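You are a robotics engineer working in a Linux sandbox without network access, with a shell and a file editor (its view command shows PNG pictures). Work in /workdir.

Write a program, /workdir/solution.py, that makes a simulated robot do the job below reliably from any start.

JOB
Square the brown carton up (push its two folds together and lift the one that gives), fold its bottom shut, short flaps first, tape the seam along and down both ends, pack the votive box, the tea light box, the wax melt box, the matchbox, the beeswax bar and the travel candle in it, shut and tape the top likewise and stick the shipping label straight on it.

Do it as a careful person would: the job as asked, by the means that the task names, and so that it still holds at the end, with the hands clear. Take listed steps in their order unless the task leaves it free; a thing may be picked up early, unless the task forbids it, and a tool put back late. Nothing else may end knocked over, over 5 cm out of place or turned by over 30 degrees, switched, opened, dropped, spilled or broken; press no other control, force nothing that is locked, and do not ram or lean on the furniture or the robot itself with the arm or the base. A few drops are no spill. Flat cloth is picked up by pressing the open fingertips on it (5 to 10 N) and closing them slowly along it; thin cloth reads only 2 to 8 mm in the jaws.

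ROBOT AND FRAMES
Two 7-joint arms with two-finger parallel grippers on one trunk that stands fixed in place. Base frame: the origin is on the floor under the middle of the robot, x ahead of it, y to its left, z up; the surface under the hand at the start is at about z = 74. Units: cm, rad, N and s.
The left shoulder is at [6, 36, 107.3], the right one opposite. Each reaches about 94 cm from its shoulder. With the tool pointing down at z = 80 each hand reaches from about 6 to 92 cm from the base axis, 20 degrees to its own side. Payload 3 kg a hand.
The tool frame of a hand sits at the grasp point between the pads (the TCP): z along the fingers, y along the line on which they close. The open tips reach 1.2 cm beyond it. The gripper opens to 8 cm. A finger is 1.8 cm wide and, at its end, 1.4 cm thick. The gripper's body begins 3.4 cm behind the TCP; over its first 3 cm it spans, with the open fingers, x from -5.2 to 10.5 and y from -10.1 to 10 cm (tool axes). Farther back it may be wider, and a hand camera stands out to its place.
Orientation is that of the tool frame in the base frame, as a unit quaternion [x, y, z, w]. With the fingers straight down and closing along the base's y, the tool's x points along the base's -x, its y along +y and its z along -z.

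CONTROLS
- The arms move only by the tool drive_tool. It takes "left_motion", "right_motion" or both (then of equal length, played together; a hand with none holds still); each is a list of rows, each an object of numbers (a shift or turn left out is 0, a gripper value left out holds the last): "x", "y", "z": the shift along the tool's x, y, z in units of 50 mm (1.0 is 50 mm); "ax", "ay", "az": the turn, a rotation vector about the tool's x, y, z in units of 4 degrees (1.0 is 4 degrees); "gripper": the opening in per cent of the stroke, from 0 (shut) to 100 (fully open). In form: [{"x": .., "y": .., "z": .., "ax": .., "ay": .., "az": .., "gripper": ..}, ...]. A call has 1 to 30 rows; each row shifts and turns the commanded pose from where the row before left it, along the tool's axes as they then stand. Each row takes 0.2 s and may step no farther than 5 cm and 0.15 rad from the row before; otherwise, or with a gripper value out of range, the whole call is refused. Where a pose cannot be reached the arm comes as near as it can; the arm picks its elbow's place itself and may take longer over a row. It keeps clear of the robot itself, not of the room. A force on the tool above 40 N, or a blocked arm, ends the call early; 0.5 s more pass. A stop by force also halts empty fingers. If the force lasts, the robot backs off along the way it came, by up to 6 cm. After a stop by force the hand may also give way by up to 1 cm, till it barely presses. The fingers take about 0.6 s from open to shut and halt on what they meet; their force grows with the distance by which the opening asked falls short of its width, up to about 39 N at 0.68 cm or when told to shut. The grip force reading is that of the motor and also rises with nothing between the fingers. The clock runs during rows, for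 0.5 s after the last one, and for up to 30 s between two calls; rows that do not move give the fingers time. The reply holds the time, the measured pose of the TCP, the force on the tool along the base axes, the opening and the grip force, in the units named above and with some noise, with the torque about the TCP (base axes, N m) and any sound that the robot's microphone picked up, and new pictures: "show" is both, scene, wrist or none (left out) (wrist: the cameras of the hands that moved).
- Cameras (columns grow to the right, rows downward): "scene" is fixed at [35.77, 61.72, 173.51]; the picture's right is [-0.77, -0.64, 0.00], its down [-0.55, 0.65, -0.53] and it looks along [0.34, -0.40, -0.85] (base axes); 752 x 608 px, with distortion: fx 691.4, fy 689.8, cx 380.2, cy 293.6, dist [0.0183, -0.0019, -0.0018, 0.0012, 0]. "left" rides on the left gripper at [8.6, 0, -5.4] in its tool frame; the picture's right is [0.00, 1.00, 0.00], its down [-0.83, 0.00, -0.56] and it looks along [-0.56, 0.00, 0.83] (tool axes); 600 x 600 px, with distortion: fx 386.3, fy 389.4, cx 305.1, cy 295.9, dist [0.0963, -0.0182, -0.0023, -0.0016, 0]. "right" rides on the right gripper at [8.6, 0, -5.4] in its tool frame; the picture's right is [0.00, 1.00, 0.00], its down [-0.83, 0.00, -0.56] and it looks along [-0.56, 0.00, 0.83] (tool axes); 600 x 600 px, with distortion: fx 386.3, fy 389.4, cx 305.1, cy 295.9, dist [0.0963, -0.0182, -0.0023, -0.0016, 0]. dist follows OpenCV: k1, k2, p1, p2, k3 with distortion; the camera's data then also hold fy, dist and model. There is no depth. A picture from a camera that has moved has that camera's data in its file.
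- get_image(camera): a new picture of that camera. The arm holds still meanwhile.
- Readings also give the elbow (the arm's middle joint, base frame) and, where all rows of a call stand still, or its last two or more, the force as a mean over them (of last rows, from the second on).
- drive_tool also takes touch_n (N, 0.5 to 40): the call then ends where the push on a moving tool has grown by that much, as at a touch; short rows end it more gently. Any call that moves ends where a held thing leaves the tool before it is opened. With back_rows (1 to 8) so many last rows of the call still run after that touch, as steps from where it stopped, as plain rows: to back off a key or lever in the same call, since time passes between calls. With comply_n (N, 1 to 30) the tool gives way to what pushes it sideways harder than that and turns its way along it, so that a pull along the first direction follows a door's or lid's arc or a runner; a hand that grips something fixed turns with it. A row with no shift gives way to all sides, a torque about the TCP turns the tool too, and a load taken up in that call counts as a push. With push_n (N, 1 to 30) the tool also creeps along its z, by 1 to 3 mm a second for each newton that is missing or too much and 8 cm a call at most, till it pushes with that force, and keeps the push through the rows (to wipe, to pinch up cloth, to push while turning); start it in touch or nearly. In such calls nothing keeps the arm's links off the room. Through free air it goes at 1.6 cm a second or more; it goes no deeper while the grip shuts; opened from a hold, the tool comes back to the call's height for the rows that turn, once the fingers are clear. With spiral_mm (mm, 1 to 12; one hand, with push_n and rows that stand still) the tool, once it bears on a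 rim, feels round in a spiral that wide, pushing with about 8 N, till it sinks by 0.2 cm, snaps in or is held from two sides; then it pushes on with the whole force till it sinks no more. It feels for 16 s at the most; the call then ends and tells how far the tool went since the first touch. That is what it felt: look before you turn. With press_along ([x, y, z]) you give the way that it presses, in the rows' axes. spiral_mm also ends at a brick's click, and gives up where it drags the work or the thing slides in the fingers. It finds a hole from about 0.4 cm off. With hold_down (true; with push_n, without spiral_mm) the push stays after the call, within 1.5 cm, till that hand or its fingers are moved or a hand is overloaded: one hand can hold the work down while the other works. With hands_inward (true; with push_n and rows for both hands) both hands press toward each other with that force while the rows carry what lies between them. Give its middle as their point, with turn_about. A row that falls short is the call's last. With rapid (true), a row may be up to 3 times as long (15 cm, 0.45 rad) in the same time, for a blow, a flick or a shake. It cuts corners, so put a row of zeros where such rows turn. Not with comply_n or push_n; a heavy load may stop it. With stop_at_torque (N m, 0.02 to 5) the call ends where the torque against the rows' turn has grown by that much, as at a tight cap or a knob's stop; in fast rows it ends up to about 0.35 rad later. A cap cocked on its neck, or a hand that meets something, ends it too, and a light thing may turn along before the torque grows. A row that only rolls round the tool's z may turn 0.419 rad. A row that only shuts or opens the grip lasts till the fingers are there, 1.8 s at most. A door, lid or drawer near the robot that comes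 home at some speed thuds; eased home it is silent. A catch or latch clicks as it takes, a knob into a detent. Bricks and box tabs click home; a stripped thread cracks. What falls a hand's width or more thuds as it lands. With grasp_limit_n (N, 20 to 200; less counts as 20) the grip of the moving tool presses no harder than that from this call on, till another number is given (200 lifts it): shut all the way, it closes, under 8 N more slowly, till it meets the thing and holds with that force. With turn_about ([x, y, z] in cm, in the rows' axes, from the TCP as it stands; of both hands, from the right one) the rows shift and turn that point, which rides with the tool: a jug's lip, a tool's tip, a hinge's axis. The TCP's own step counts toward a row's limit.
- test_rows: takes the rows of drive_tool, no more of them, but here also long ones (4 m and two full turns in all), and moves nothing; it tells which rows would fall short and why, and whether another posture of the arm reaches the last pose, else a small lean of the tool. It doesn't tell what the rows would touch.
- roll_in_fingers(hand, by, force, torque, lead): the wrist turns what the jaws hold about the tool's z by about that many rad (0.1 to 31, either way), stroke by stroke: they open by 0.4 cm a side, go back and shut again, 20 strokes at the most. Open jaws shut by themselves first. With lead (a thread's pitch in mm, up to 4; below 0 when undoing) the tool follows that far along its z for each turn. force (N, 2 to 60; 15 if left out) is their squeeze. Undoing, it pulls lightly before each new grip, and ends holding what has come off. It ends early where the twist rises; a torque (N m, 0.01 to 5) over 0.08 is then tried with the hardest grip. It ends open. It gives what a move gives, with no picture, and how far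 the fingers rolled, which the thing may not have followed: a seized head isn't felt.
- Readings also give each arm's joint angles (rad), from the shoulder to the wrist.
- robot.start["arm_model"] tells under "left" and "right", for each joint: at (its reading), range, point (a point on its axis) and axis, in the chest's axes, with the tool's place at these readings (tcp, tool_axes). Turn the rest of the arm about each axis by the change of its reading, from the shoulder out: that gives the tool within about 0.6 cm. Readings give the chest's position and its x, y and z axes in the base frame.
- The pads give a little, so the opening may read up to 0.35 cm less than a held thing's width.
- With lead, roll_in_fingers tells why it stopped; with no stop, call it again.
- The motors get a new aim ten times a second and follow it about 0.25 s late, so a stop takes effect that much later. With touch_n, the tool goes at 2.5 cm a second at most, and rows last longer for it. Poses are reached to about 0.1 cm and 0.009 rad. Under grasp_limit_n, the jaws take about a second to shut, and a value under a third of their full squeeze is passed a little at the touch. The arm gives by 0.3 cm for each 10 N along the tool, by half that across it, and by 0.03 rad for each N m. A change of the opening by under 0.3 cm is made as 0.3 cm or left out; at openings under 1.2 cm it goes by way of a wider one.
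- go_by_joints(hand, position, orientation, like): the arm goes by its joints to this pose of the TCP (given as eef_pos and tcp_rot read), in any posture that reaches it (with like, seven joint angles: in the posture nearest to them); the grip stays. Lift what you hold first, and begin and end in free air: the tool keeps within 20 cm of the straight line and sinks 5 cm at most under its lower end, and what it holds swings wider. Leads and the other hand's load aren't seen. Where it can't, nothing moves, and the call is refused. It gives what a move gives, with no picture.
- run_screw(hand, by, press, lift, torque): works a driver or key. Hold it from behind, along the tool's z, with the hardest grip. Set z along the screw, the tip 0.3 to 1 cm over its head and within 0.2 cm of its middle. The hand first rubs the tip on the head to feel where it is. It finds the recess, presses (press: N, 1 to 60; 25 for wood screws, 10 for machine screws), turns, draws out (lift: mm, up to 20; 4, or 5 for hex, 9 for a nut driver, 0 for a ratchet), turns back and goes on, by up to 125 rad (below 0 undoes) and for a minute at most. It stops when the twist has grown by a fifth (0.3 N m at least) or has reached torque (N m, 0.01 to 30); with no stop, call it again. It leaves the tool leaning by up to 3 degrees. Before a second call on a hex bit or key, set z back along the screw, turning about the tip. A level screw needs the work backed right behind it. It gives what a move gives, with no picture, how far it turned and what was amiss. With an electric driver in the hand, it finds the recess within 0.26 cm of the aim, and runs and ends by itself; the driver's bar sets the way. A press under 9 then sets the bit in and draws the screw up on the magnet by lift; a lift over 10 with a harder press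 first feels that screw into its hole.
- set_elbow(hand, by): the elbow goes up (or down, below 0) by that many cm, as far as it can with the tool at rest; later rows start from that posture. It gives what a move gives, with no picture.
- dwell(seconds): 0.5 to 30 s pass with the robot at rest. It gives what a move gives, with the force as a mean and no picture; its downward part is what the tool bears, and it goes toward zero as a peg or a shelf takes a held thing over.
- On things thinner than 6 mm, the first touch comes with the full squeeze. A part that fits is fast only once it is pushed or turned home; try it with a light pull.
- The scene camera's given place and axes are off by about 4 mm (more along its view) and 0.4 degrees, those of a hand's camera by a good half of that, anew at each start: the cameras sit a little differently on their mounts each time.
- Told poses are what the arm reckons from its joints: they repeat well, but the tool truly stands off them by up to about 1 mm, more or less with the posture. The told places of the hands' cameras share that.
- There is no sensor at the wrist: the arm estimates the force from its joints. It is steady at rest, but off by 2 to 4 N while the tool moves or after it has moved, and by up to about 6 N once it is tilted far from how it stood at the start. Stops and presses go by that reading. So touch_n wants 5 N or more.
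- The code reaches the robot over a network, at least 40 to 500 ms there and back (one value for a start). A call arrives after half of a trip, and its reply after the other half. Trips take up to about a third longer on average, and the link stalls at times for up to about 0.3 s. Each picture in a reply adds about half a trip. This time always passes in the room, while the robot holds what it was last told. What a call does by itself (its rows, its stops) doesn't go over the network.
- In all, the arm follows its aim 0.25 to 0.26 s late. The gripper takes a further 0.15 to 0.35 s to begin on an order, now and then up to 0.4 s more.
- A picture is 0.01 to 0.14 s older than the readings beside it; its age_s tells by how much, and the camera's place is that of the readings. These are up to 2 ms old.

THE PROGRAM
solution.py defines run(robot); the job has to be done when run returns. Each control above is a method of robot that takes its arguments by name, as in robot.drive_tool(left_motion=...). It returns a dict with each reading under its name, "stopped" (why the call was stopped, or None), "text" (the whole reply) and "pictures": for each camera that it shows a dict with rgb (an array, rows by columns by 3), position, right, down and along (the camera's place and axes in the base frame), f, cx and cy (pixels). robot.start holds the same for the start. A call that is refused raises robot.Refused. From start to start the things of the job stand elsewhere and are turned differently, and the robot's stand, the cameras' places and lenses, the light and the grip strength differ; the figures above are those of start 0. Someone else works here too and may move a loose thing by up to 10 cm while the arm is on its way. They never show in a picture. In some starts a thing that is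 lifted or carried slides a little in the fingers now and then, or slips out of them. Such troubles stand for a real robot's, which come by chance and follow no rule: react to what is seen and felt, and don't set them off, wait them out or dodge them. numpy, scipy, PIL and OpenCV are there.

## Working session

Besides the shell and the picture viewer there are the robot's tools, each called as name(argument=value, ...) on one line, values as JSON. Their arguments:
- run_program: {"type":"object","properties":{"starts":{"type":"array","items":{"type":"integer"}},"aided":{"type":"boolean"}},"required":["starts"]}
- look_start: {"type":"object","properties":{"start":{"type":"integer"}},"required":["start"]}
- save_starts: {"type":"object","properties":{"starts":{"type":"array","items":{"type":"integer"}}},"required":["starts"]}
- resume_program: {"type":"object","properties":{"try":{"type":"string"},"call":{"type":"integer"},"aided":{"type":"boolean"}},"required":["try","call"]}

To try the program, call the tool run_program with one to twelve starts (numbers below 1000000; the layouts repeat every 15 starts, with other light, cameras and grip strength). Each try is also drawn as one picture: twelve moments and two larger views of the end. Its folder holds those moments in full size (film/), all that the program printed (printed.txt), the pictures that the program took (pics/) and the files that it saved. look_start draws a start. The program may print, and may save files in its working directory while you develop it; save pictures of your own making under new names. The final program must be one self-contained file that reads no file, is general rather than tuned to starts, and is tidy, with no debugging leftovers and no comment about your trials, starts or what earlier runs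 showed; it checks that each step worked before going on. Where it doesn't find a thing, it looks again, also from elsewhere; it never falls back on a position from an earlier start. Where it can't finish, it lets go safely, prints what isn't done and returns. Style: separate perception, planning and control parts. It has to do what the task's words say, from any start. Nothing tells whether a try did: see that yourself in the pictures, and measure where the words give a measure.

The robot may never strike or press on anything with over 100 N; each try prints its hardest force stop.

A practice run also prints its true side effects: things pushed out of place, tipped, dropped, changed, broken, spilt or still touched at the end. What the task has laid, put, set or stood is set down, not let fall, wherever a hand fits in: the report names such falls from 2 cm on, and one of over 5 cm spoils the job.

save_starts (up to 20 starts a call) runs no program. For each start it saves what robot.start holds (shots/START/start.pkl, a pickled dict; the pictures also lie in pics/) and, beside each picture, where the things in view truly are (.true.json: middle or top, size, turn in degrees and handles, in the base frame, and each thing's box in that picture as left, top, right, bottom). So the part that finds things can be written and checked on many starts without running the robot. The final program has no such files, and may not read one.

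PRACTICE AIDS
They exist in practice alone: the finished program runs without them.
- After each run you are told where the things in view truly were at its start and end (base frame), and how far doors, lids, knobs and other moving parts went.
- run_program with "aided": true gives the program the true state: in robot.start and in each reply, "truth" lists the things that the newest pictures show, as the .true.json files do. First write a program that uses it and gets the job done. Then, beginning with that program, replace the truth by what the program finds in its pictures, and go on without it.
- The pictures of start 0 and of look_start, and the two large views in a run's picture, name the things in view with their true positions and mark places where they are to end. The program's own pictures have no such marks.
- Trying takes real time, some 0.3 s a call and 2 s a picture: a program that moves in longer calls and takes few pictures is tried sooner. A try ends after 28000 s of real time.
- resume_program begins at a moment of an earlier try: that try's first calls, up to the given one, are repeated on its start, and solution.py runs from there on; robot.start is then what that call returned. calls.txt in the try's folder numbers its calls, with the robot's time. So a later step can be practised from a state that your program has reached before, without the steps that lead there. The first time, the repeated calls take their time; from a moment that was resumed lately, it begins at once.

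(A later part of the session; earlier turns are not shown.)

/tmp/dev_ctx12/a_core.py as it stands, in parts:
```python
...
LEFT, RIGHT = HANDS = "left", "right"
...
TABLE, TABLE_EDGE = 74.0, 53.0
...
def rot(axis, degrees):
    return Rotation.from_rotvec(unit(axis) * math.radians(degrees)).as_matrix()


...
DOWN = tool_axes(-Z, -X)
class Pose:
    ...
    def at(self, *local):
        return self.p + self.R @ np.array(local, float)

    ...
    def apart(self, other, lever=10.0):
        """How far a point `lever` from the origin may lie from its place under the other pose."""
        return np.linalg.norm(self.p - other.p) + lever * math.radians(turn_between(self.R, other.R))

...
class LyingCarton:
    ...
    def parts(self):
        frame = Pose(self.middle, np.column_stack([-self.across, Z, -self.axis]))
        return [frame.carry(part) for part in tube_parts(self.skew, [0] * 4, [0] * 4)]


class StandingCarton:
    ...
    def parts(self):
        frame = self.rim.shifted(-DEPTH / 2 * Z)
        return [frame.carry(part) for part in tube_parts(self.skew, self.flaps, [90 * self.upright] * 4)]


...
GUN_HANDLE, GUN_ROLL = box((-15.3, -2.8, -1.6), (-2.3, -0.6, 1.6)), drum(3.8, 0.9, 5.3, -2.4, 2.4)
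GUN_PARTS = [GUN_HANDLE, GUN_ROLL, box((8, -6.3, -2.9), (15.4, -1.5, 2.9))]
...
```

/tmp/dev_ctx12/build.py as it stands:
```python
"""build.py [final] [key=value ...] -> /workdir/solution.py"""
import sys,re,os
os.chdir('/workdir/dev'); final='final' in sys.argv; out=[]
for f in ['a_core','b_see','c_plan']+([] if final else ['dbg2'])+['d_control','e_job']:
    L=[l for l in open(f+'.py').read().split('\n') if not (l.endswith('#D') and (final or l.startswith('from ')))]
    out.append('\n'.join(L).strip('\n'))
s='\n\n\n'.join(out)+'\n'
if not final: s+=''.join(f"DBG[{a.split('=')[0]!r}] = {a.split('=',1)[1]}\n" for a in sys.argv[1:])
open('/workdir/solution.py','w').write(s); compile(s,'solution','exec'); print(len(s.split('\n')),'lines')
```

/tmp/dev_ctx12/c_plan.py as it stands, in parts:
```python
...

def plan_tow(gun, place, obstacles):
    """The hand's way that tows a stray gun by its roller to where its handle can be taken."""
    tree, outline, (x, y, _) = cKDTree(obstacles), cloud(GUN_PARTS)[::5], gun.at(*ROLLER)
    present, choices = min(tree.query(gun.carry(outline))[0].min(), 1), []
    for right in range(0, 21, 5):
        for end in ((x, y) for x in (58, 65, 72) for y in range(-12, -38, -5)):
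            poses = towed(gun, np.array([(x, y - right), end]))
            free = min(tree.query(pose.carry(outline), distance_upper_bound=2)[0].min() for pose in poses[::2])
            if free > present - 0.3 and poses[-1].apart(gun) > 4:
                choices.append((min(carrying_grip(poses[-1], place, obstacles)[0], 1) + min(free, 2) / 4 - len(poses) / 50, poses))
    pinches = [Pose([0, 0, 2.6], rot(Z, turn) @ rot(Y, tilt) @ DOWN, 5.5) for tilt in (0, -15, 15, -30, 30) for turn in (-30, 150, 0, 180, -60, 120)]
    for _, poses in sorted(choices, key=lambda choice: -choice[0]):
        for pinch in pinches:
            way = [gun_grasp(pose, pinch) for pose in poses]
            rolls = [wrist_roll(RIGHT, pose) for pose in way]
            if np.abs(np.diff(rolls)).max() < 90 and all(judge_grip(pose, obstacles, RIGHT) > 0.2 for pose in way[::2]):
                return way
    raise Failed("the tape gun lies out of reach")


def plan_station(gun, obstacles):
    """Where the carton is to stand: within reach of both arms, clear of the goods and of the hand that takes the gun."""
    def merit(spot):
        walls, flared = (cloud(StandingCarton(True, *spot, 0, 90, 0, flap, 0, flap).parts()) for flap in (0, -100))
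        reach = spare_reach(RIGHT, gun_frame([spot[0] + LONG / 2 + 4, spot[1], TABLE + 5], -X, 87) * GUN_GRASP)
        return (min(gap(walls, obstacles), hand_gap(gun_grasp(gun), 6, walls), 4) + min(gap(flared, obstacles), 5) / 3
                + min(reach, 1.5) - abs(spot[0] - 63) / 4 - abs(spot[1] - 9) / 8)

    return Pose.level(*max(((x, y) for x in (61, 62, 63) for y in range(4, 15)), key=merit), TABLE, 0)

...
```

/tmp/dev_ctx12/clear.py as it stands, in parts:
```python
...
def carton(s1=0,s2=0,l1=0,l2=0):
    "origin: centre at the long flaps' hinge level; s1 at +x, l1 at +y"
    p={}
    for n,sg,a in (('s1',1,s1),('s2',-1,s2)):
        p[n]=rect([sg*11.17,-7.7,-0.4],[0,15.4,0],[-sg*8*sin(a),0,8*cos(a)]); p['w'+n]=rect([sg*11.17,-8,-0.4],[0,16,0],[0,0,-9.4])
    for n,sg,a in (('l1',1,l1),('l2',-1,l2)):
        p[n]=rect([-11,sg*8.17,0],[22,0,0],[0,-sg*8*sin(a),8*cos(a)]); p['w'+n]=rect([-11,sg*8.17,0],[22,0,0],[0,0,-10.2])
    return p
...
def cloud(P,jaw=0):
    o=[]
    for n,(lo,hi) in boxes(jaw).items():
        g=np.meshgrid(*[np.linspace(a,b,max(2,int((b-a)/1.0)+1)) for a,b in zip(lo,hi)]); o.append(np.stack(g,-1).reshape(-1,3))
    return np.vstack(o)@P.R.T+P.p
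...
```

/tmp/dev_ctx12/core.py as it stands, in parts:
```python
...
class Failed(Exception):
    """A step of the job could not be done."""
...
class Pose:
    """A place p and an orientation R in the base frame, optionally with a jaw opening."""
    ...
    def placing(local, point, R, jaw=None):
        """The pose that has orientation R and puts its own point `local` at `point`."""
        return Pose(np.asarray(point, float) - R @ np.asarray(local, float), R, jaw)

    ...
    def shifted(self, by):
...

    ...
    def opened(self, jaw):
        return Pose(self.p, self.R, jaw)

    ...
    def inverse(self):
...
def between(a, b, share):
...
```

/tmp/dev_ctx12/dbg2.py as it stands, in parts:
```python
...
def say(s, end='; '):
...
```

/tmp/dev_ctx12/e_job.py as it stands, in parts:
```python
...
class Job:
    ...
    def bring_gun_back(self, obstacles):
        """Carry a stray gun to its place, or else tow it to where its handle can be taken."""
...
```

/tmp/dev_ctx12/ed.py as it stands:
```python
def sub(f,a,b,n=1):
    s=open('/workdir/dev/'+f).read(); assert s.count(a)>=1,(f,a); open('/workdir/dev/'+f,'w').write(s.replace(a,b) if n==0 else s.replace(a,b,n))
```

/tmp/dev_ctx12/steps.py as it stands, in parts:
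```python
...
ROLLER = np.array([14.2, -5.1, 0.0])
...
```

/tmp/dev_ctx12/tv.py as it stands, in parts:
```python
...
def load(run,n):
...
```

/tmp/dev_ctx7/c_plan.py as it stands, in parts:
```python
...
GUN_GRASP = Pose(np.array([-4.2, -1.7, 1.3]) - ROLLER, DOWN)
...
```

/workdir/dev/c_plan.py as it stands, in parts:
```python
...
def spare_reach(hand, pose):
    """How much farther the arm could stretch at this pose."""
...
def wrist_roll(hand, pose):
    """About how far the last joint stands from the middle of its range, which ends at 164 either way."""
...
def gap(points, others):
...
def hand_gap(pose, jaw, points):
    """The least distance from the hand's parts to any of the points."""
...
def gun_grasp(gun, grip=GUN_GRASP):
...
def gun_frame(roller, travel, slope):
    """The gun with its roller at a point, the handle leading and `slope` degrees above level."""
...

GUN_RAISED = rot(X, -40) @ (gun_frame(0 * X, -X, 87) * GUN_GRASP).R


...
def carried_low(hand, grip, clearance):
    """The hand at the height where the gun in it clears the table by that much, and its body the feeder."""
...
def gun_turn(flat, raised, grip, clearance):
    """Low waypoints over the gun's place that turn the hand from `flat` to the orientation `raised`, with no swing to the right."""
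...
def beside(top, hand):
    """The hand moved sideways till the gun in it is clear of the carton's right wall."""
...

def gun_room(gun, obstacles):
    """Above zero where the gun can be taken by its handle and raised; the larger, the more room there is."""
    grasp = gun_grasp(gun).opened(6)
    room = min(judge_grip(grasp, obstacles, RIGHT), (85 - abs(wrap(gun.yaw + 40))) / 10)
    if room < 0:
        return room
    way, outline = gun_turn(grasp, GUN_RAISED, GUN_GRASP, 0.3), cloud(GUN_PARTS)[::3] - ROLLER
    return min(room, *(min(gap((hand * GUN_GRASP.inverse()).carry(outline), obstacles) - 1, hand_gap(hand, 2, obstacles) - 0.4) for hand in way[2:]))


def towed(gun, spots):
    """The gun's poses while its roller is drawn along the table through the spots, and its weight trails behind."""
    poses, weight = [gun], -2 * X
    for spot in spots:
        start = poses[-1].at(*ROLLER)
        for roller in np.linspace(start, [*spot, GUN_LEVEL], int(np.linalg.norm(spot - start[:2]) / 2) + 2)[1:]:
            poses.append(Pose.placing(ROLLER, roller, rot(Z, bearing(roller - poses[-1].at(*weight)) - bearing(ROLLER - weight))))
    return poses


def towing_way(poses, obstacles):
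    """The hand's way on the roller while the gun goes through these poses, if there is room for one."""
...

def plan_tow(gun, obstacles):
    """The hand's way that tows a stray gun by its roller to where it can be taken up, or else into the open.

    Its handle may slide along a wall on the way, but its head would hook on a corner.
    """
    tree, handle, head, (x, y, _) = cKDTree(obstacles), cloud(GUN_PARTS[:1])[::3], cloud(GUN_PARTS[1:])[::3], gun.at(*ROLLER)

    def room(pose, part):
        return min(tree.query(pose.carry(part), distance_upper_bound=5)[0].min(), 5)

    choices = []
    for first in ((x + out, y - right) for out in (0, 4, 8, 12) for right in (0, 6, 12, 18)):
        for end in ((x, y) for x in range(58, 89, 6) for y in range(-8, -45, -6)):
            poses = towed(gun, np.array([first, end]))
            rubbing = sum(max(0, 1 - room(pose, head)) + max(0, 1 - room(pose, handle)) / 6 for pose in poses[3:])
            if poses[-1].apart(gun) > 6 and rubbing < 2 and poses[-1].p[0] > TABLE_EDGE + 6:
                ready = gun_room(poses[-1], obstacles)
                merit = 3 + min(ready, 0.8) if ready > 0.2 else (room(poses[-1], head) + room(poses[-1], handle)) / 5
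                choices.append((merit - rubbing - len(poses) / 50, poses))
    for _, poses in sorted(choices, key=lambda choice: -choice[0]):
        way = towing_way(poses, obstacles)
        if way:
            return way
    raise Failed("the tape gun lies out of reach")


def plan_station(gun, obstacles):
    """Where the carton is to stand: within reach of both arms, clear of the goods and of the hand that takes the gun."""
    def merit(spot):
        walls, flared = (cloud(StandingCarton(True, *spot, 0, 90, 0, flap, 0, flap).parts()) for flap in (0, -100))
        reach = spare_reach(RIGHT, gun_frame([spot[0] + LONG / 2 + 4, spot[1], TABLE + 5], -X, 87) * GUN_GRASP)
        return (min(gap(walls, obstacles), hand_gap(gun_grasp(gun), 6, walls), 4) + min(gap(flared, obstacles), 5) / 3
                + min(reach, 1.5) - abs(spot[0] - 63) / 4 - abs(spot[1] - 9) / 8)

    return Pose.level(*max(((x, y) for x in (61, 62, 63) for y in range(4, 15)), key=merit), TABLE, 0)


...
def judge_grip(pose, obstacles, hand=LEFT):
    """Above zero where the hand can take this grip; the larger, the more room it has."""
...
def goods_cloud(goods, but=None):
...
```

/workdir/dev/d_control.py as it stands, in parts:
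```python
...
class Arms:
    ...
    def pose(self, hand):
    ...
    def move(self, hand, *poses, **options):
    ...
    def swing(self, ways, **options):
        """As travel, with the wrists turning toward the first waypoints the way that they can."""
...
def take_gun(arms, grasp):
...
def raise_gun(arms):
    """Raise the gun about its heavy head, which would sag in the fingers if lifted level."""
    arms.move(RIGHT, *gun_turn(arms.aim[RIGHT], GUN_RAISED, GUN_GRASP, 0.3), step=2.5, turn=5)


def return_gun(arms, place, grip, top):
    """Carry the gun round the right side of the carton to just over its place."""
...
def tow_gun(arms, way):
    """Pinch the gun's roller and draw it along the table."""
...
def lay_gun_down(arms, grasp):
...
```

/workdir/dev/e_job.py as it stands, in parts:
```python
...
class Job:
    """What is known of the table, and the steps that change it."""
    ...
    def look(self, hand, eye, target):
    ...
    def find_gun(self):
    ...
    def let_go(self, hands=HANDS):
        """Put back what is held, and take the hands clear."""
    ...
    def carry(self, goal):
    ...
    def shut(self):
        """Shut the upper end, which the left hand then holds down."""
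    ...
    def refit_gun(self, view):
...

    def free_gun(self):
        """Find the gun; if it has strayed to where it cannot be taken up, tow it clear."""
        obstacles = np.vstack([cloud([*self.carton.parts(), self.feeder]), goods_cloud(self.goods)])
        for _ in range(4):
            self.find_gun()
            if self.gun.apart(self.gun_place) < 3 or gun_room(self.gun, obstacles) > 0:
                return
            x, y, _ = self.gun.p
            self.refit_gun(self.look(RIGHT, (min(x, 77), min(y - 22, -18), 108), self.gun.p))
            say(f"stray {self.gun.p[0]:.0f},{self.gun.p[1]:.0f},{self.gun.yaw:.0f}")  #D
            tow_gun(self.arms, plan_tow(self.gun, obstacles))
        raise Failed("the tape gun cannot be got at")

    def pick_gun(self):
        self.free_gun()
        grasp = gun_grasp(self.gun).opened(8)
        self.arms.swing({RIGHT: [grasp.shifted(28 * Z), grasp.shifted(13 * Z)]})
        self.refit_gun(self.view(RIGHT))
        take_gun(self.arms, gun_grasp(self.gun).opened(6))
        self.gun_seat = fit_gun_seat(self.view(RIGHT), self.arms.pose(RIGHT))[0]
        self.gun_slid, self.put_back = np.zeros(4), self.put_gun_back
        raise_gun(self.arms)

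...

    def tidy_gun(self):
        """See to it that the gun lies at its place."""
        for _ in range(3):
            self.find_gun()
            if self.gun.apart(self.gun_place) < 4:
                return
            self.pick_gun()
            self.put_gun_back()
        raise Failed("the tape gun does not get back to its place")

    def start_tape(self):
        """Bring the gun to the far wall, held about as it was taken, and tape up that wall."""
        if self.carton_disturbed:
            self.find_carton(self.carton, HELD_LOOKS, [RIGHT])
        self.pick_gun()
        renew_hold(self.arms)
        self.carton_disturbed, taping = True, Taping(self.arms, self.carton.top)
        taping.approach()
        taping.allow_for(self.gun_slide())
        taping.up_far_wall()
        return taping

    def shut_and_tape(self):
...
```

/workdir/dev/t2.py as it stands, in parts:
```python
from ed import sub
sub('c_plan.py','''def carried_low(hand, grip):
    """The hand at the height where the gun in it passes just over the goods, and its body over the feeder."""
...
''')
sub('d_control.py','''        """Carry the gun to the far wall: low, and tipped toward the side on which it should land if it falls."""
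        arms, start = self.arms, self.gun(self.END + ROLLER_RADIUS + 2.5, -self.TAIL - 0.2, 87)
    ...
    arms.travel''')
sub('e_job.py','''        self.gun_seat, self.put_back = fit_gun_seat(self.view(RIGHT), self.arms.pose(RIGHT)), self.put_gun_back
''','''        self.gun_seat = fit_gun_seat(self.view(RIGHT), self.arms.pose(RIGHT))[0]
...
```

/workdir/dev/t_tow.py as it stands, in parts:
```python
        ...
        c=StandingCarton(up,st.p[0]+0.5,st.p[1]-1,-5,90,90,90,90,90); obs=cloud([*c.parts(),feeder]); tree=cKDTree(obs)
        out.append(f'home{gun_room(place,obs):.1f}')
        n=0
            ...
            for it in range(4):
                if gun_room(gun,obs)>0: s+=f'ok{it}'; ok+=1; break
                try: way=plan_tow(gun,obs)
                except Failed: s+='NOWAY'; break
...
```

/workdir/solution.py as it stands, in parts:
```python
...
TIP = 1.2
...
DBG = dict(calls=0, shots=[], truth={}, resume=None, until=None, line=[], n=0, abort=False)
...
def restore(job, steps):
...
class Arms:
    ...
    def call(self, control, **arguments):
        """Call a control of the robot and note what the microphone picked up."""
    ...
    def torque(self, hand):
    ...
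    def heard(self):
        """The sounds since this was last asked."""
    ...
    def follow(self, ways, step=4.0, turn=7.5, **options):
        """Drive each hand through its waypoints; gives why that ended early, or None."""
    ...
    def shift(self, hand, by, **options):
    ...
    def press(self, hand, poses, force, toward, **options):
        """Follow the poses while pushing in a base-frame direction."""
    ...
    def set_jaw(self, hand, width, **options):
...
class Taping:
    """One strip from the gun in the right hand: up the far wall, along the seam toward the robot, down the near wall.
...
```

```bash
cd /workdir/dev; cat > t.py <<'E'
from ed import sub
s=open('c_plan.py').read(); a=s.index('def gun_room('); b=s.index('def towed(')
s=s[:a]+'''def raising_in_place(flat, grip):
    """Waypoints that raise the gun in the hand while its head stays where it lies."""
    gun, head = flat * grip.inverse(), GUN_ROLL.mean(axis=0) - ROLLER
    turned = [between(gun, Pose(gun.p, GUN_RAISED), share).R for share in np.linspace(0, 1, 8)[1:]]
    return [carried_low(Pose.placing(head, gun.at(*head), R) * grip.opened(None), grip, 0.3) for R in turned]


def raising_room(flat, way, grip, obstacles):
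    """Above zero where the hand can take the gun and raise it this way; the larger, the more room there is."""
    room, rolls = judge_grip(flat.opened(6), obstacles, RIGHT), [wrist_roll(RIGHT, hand) for hand in (flat, *way)]
    if room < 0 or np.abs(np.diff(rolls)).max() > 90:
        return min(room, -0.1)
    return min(room, *(min(gap((hand * grip.inverse()).carry(GUN_OUTLINE), obstacles) - 0.7, hand_gap(hand, 2, obstacles) - 0.4,
                           spare_reach(RIGHT, hand)) for hand in way[2:]))


def ready_to_take(gun, obstacles):
    """Whether the gun can be raised for taping from where it lies."""
    flat = gun_grasp(gun)
    return raising_room(flat, gun_turn(flat, GUN_RAISED @ GUN_GRASP.R, GUN_GRASP, 0.3), GUN_GRASP, obstacles) > 0


def carrying_grip(gun, place, obstacles):
    """The grip that raises a stray gun by its handle and lays it at its place, with its merit."""
    def merit(grip):
        flat = gun_grasp(gun, grip)
        there = judge_grip(gun_grasp(place, grip), obstacles, RIGHT)
        return min(there, raising_room(flat, raising_in_place(flat, grip), grip, obstacles))

    best = (-9, None)
    for grip in (Pose(GUN_GRASP.p, rot(Y, tilt) @ rot(Z, turn) @ DOWN, 6) for tilt in (0, -12, 12, -24) for turn in (0, 180)):
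        best = max(best, (merit(grip), grip), key=lambda choice: choice[0])
        if best[0] > 0.4:
            break
    return best


'''+s[b:]
s=s.replace('''GUN_RAISED = rot(X, -40) @ (gun_frame(0 * X, -X, 87) * GUN_GRASP).R
''','''GUN_RAISED = rot(X, -40) @ gun_frame(0 * X, -X, 87).R
GUN_OUTLINE = cloud(GUN_PARTS)[::3] - ROLLER
''')
a=s.index('def plan_tow('); b=s.index('def plan_station(')
s=s[:a]+'''def plan_tow(gun, place, obstacles):
    """The hand's way that tows a stray gun by its roller to where its handle can be taken.

    The handle may slide along a wall on the way, but the head would hook on a corner.
    """
    tree, handle, head, (x, y, _) = cKDTree(obstacles), cloud(GUN_PARTS[:1])[::3], cloud(GUN_PARTS[1:])[::3], gun.at(*ROLLER)

    def rubbing(pose, part):
        return max(0, 1 - tree.query(pose.carry(part), distance_upper_bound=1)[0].min())

    choices, fallback = [], (-9, None)
    for first in ((x + out, y - right) for out in (0, 4, 8, 12) for right in (0, 6, 12, 18)):
        for end in ((x, y) for x in range(58, 89, 6) for y in range(-8, -45, -5)):
            poses = towed(gun, np.array([first, end]))
            if poses[-1].apart(gun) > 5 and poses[-1].p[0] > TABLE_EDGE + 6:
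                choices.append((sum(rubbing(pose, head) + rubbing(pose, handle) / 6 for pose in poses[3:]) + len(poses) / 50, poses))
    for cost, poses in sorted(choices, key=lambda choice: choice[0])[:200]:
        merit = carrying_grip(poses[-1], place, obstacles)[0]
        way = min(merit, 0.3) - cost > fallback[0] and towing_way(poses, obstacles)
        if way and merit > 0.3:
            return way
        if way:
            fallback = merit - cost, way
    if not fallback[1]:
        raise Failed("the tape gun lies out of reach")
    return fallback[1]


'''+s[b:]
open('c_plan.py','w').write(s)
sub('d_control.py','gun_turn(arms.aim[RIGHT], GUN_RAISED, GUN_GRASP, 0.3)','gun_turn(arms.aim[RIGHT], GUN_RAISED @ GUN_GRASP.R, GUN_GRASP, 0.3)')
s=open('e_job.py').read(); a=s.index('    def free_gun('); b=s.index('        grasp = gun_grasp(self.gun).opened(8)')
s=s[:a]+'''    def bring_gun_back(self, obstacles):
        """Carry a stray gun to its place, or else tow it to where its handle can be taken."""
        arms, (x, y, _) = self.arms, self.gun.p
        self.refit_gun(self.look(RIGHT, (min(x, 77), min(y - 22, -18), 108), self.gun.p))
        merit, grip = carrying_grip(self.gun, self.gun_place, obstacles)
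        say(f"stray {self.gun.p[0]:.0f},{self.gun.p[1]:.0f},{self.gun.yaw:.0f} m{merit:.1f}")  #D
        if merit < 0:
            return tow_gun(arms, plan_tow(self.gun, self.gun_place, obstacles))
        grasp = gun_grasp(self.gun, grip)
        arms.swing({RIGHT: [grasp.shifted(28 * Z), grasp.shifted(10 * Z)]})
        take_gun(arms, grasp)
        self.put_back = lambda: lay_gun_down(arms, grasp.opened(None))
        way = raising_in_place(grasp, grip)
        arms.move(RIGHT, *way, way[-1].shifted(8 * Z), step=2.5, turn=5)
        return_gun(arms, self.gun_place, grip.opened(None), self.carton.top)
        lay_gun_down(arms, gun_grasp(self.gun_place, grip).opened(None))
        self.put_back = None

    def tidy_gun(self, for_use=False):
        """See to it that the gun lies at its place; for use, anywhere will do from where it can be taken."""
        obstacles = np.vstack([cloud([*self.carton.parts(), self.feeder]), goods_cloud(self.goods)])
        for _ in range(5):
            self.find_gun()
            if self.gun.apart(self.gun_place) < 4 or for_use and ready_to_take(self.gun, obstacles):
                return
            self.bring_gun_back(obstacles)
        raise Failed("the tape gun does not get back to its place")

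    def pick_gun(self):
        self.tidy_gun(for_use=True)
'''+s[b:]
a=s.index('    def tidy_gun(self):'); b=s.index('    def start_tape(')
s=s[:a]+s[b:]
open('e_job.py','w').write(s)
sub('t_tow.py',"if gun_room(gun,obs)>0:","if ready_to_take(gun,obs) or carrying_grip(gun,place,obs)[0]>0:")
sub('t_tow.py',"plan_tow(gun,obs)","plan_tow(gun,place,obs)")
sub('t_tow.py',"{gun_room(place,obs):.1f}","{ready_to_take(place,obs):d}")
E
./rp t.py
(timeout 570 ./rp t_tow.py 0 > /tmp/a.txt 2>&1 &  timeout 570 ./rp t_tow.py 1 > /tmp/b.txt 2>&1; wait); cat /tmp/a.txt /tmp/b.txt | sed -E 's/\([-0-9,]+\)ok0/./g; s/\([-0-9,]+\)>\([-0-9,]+\)ok1/+/g'
```

```text
0 home1 + + + home1 + + .
2 home1 + + . home1 . + .
4 home1 + + . home1 + + .
6 home0 + + (80,-6,-20)NOWAY 53s home1 + + .
10 home1 + + (79,-12,-10)NOWAY 55s home1 + + +
28 30
1 home1 + + + 23s home1 . + .
3 home1 . + + home1 + + .
5 home1 + + (77,-14,-31)NOWAY 58s home1 + + .
7 home1 . + . home1 + + .
11 home1 + + . home1 + + +
29 30
```

```bash
cd /workdir/dev; cat > t.py <<'E'
from ed import sub
s=open('c_plan.py').read(); a=s.index('def raising_in_place('); b=s.index('def raising_room(')
s=s[:a]+'''def raising_way(gun, grip, aside):
    """Waypoints that raise the gun while its head stays where it lies, or goes `aside` to the right and as high."""
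    head = GUN_ROLL.mean(axis=0)
    return [carried_low(Pose.placing(head - ROLLER, gun.at(*head) - aside * share * Y, between(gun, Pose(gun.p, GUN_RAISED), share).R) * grip,
                        grip, 0.3 + aside * min(2 * share, 1)) for share in np.linspace(0, 1, 8)[1:]]


'''+s[b:]
a=s.index('def carrying_grip('); b=s.index('def towed(')
s=s[:a]+'''def plan_carry(gun, place, obstacles):
    """How to raise a stray gun by its handle so that it can be laid at its place: (merit, grip, way)."""
    best = (-9, None, None)
    for aside in (0, 7):
        for grip in (Pose(GUN_GRASP.p, rot(Y, tilt) @ rot(Z, turn) @ DOWN) for tilt in (0, -12, 12, -24) for turn in (0, 180)):
            merit = min(judge_grip(gun_grasp(pose, grip).opened(6), obstacles, RIGHT) for pose in (gun, place))
            way = merit > 0 and raising_way(gun, grip, aside)
            best = max(best, (min(merit, raising_room(gun_grasp(gun, grip), way, grip, obstacles)) if way else merit, grip, way),
                       key=lambda choice: choice[0])
            if best[0] > 0.3:
                return best
        if not best[2]:
            break
    return best


'''+s[b:]
s=s.replace("merit = carrying_grip(poses[-1]","merit = plan_carry(poses[-1]")
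open('c_plan.py','w').write(s)
sub('e_job.py','''        merit, grip = carrying_grip(self.gun, self.gun_place, obstacles)''','''        merit, grip, way = plan_carry(self.gun, self.gun_place, obstacles)''')
sub('e_job.py','''        if merit < 0:
            return tow_gun''','''        if merit <= 0:
            return tow_gun''')
sub('e_job.py','''        arms.swing({RIGHT: [grasp.shifted(28 * Z), grasp.shifted(10 * Z)]})
        take_gun(arms, grasp)
        self.put_back = lambda: lay_gun_down(arms, grasp.opened(None))
        way = raising_in_place(grasp, grip)
        arms.move(RIGHT, *way, way[-1].shifted(8 * Z), step=2.5, turn=5)
        return_gun(arms, self.gun_place, grip.opened(None), self.carton.top)
        lay_gun_down(arms, gun_grasp(self.gun_place, grip).opened(None))
''','''        arms.swing({RIGHT: [grasp.shifted(28 * Z).opened(6), grasp.shifted(10 * Z)]})
        take_gun(arms, grasp)
        self.put_back = lambda: lay_gun_down(arms, grasp)
        arms.move(RIGHT, *way, carried_low(way[-1], grip, 8), step=2.5, turn=5)
        return_gun(arms, self.gun_place, grip, self.carton.top)
        lay_gun_down(arms, gun_grasp(self.gun_place, grip))
''')
sub('t_tow.py',"carrying_grip(","plan_carry(")
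sub('t_tow.py',"if n<2:","if n<1:")
E
./rp t.py
(timeout 570 ./rp t_tow.py 0 > /tmp/a.txt 2>&1 &  timeout 570 ./rp t_tow.py 1 > /tmp/b.txt 2>&1; wait); cat /tmp/a.txt /tmp/b.txt | sed -E 's/\([-0-9,]+\)ok0/./g; s/\([-0-9,]+\)>\([-0-9,]+\)ok1/+/g'
```

```text
0 home1 + . + home1 . + .
2 home1 + (77,-13,-42)>(73,-11,-106)>(70,-19,-92)ok2 28s + home1 + . +
4 home1 . . . home1 + . .
6 home0 + (78,2,16)NOWAY 36s (74,-5,14)NOWAY 52s home1 + + +
10 home1 + . . home1 + (79,-12,-10)NOWAY 45s (80,-10,-3)NOWAY 41s
26 30
1 home1 + (78,-17,-21)NOWAY 50s + home1 . . .
3 home1 + . . home1 + + .
5 home1 + . . home1 + (78,-21,4)NOWAY 41s .
7 home1 + . . home1 + . .
11 home1 + . + home1 + . .
28 30
```

```bash
cd /workdir/dev; cat > t.py <<'E'
from ed import sub
sub('c_plan.py','''    if not fallback[1]:
        raise Failed("the tape gun lies out of reach")
    return fallback[1]
''','''    return fallback[1]
''')
sub('c_plan.py','''to where its handle can be taken.

    The handle''','''to where its handle can be taken, if there is one.

    The handle''')
sub('c_plan.py','''def ready_to_take(gun, obstacles):
    """Whether the gun can be raised for taping from where it lies."""
    flat = gun_grasp(gun)
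''','''def ready_to_take(gun, place, obstacles):
    """Whether the gun can be raised for taping from where it lies."""
    flat = gun_grasp(gun)
    if gun.apart(place) < 12:
        return judge_grip(flat.opened(6), obstacles, RIGHT) > 0
''')
sub('e_job.py','ready_to_take(self.gun, obstacles)','ready_to_take(self.gun, self.gun_place, obstacles)')
sub('e_job.py','''        if merit <= 0:
            return tow_gun(arms, plan_tow(self.gun, self.gun_place, obstacles))
''','''        tow = merit <= 0 and plan_tow(self.gun, self.gun_place, obstacles)
        if tow:
            return tow_gun(arms, tow)
        if not way:
            raise Failed("the tape gun lies out of reach")
''')
E
./rp t.py; cat > x_drop.py <<'E'
DROPS=DBG.get('drops',[])
def approach(self):
    arms, start = self.arms, self.gun(*self.START)
    low = carried_low(Pose(start.p - 4 * self.e2, rot(self.e1, -40) @ start.R), self.grip, 1.0)
    way=[arms.aim[RIGHT], beside(self.top, low), low, start]
    f=DROPS.pop(0); k=int(f)
    arms.move(RIGHT,*way[:k+1],between(way[k],way[k+1],f-k),step=2.5,turn=5)
    say(f"\nDROP {f} {arms.aim[RIGHT].p.round()}")
    arms.set_jaw(RIGHT,4.5); arms.call('dwell',seconds=1); arms.set_jaw(RIGHT,0)
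    raise Failed('dropped')
def run(robot):
    job=Job(robot); restore(job,[(pickle.load(open('/workdir/runs/%s/what%d.pkl'%DBG['resume'],'rb')),)])
    DBG['calls']=0; real=Taping.approach; Taping.approach=approach
    job.shut()
    for _ in range(len(DROPS)+2):
        if not DROPS: break
        try: job.start_tape()
        except Failed as why: say('F '+str(why)[:60]); job.let_go([RIGHT])
    Taping.approach=real; job.shut=lambda: None
    job.shut_and_tape()
E
python build.py resume="('091_start38',418)" drops="[1.4,0.6,1.95]"; cat x_drop.py >> ../solution.py; ls ../runs/091_start38/state*
```

```text
2320 lines
../runs/091_start38/state0.pkl
../runs/091_start38/state115.pkl
../runs/091_start38/state13.pkl
../runs/091_start38/state211.pkl
../runs/091_start38/state213.pkl
../runs/091_start38/state237.pkl
../runs/091_start38/state31.pkl
../runs/091_start38/state418.pkl
../runs/091_start38/state94.pkl
```

resume_program(try="091_start38", call=418, aided=true)

```text
start 38: the program crashed; ended at 1140 s after 176 calls; force stops 0; side effects: pc carton back top is still touched; pc carton front top is still touched; pc gun is still touched; picture: runs/092_start38/film.png
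truly, at the start (base frame, cm): brown carton middle [70.7, 8.7, 74.2], turned -88.0 degrees; votive box middle [75.4, 28.2, 76.1], turned 56.0 degrees; brown carton inside top [66.3, 8.6, 82.3], turned -88.0 degrees; tea light box middle [67.2, 37.4, 75.7], turned 21.0 degrees; wax melt box middle [88.6, 38.7, 75.4], turned 131.0 degrees; matchbox middle [83.6, 28.1, 74.9], turned 73.0 degrees; beeswax bar middle [89.6, 13.2, 75.1], turned -154.0 degrees; travel candle middle [61.5, 50.0, 75.8], turned -156.0 degrees; shipping label middle [76.7, -46.4, 81.5], turned -79.0 degrees; brown carton back bottom flap middle [62.1, -7.5, 75.1], turned to 0.0 degrees (shut 90.0, open 0.0); brown carton back wall middle [71.2, -7.3, 75.1], turned to 178.0 degrees (shut 90.0, open 0.0); red tape gun middle [80.1, -27.2, 76.9], turned 16.0 degrees; brown carton back top flap middle [80.3, -7.0, 75.1], turned to 0.0 degrees (shut 90.0, open 0.0); brown carton front bottom flap middle [61.6, 8.5, 74.2], turned to 0.0 degrees (shut 90.0, open 0.0); brown carton left bottom flap middle [61.9, 11.5, 74.8], turned to 0.0 degrees (shut 90.0, open 0.0); brown carton left wall middle [70.6, 11.7, 74.8], turned to 2.0 degrees (shut 90.0, open 0.0)
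truly, at the end (base frame, cm): brown carton middle [62.1, 15.0, 79.2], turned -1.0 degrees; wax melt box middle [62.3, 9.5, 79.9], turned 89.0 degrees; matchbox middle [62.2, 2.6, 82.3], turned 90.0 degrees; beeswax bar middle [62.1, 9.9, 82.4], turned 90.0 degrees; travel candle middle [62.1, 2.2, 79.6], turned 172.0 degrees; shipping label middle [76.7, -46.4, 81.5], turned -79.0 degrees; brown carton back top flap middle [62.3, 2.7, 84.3], turned to 90.3 degrees (shut 90.0, open 0.0); brown carton left top flap middle [55.1, 6.9, 83.9], turned to 90.0 degrees (shut 90.0, open 0.0); brown carton front top flap middle [62.1, 10.9, 84.3], turned to 90.3 degrees (shut 90.0, open 0.0); red tape gun middle [75.4, 5.9, 97.0], turned -5.0 degrees; brown carton right top flap middle [69.3, 6.7, 83.9], turned to 90.0 degrees (shut 90.0, open 0.0); brown carton back wall middle [62.3, -1.4, 79.2], turned to 91.1 degrees (shut 90.0, open 0.0); brown carton left wall middle [51.0, 6.9, 79.2], turned to 88.9 degrees (shut 90.0, open 0.0); brown carton left bottom flap middle [55.1, 6.9, 74.5], turned to 89.7 degrees (shut 90.0, open 0.0); brown carton back bottom flap middle [62.3, 2.7, 74.2], turned to 90.0 degrees (shut 90.0, open 0.0); brown carton front bottom flap middle [62.1, 10.9, 74.2], turned to 90.0 degrees (shut 90.0, open 0.0)
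truly, parts that move: brown carton back bottom flap turns from 90 (shut) to 0 (open) degrees: 0 at the start, -5.7 to 90.3 on the way, 90 at the end; brown carton back wall turns from 90 (shut) to 0 (open) degrees: 178 at the start, 45 to 178 on the way, 91.1 at the end; brown carton back top flap turns from 90 (shut) to 0 (open) degrees: 0 at the start, -95.7 to 90.3 on the way, 90.3 at the end; brown carton front bottom flap turns from 90 (shut) to 0 (open) degrees: 0 at the start, -1.5 to 90.3 on the way, 90 at the end; brown carton left bottom flap turns from 90 (shut) to 0 (open) degrees: 0 at the start, 0 to 118.6 on the way, 89.7 at the end; brown carton left wall turns from 90 (shut) to 0 (open) degrees: 2 at the start, 2 to 135 on the way, 88.9 at the end; brown carton left top flap turns from 90 (shut) to 0 (open) degrees: 0 at the start, 0 to 117.6 on the way, 90 at the end; brown carton front top flap turns from 90 (shut) to 0 (open) degrees: 0 at the start, -95.1 to 90.3 on the way, 90.3 at the end
Could not put it back: the gun has slipped out of the fingers
Could not put it back: the gun has slipped out of the fingers
Traceback (most recent call last):
  File "solution.py", line 2339, in run
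    job.shut_and_tape()
    ~~~~~~~~~~~~~~~~~^^
  File "solution.py", line 2221, in shut_and_tape
    self.persist(self.start_tape, tries=5, hands=[RIGHT]).finish()
    ~~~~~~~~~~~~~~~~~~~~~~~~~~~~~~~~~~~~~~~~~~~~~~~~~~~~~~~~~~~~^^
  File "solution.py", line 1563, in finish
    self.along_seam()
    ~~~~~~~~~~~~~~~^^
  File "solution.py", line 1590, in along_seam
    self.roll((along, self.roller()[2] - 0.3, slope), step=0.6)
    ~~~~~~~~~^^^^^^^^^^^^^^^^^^^^^^^^^^^^^^^^^^^^^^^^^^^^^^^^^^
  File "solution.py", line 1538, in roll
    return self.listen(*stations[-1][3:])
           ~~~~~~~~~~~^^^^^^^^^^^^^^^^^^^
  File "solution.py", line 1545, in listen
    raise Failed("the gun has turned in the fingers")
<run_path>.Failed: the gun has turned in the fingers
```

```bash
cd /workdir/runs; cat 092*/log.txt | cut -c1-900
```

```text
C6 63,7,1 s89; ~C24 62,7,0 s89; C46 62,6,-1 s89; 
DROP 1.4 [79. -5. 93.]; F dropped; 
FAILED@58 the gun has slipped out of the fingers put_gun_back:2203;  L[59.6,6.8,85.9]F[-3,1,24]w8.0 R[79.2,-5.0,92.8]F[-3,-2,3]w0.0; C64 62,6,-1 s89; gun q0.69; gun q0.68; stray 80,-0,-110 m-1.1; !72 tow_gun<bring_gun_back: stopped in row 21 (right hand): the held thing left the tool; the commanded pose is now the measured one; F stopped in row 21 (right hand): the held thing left the tool; gun q0.66; stray 80,-7,-80 m-0.3; !84 tow_gun<bring_gun_back: stopped in row 9 (right hand): the held thing left the tool; the commanded pose is now the measured one; F stopped in row 9 (right hand): the held thing left the tool;; gun q0.67; stray 79,-11,-79 m0.5; !98 return_gun<bring_gun_back: stopped in row 4 (right hand): the held thing left the tool; the commanded pose is now the measured one; F stopped in row 4 (right hand): the held thing left the tool;; gun-0.4; 
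DROP 0.6 [ 77. -15.  93.]; F dropped; 
FAILED@120 the gun has slipped out of the fingers put_gun_back:2203;  L[59.7,6.7,85.9]F[-2,1,25]w8.0 R[76.7,-14.9,92.6]F[-3,-2,1]w0.0; C@126 q0.95 62.0,6.3,-1,91,88,87,90,93 e-0.1,-0.5,0 th89 ; gun q0.68; stray 75,-9,-101 m-0.7; gun q0.68; stray 76,-14,-93 m0.5; gun0.1; slide0.2,-7q0.9; 12.7,-5.1T-0.3F-3 |touch; 9.5,-4.4T-0.8F-5w2.5r 11.6,2.0T-0.2F-2srr |top; 10.9,0.8T-0.6F-3w2.3r 10.6,0.4T-0.8F-3w2.4 9.8,0.0T-0.7F-3w2.5 5.8,-0.4T-0.9F-5w3.0r 
```

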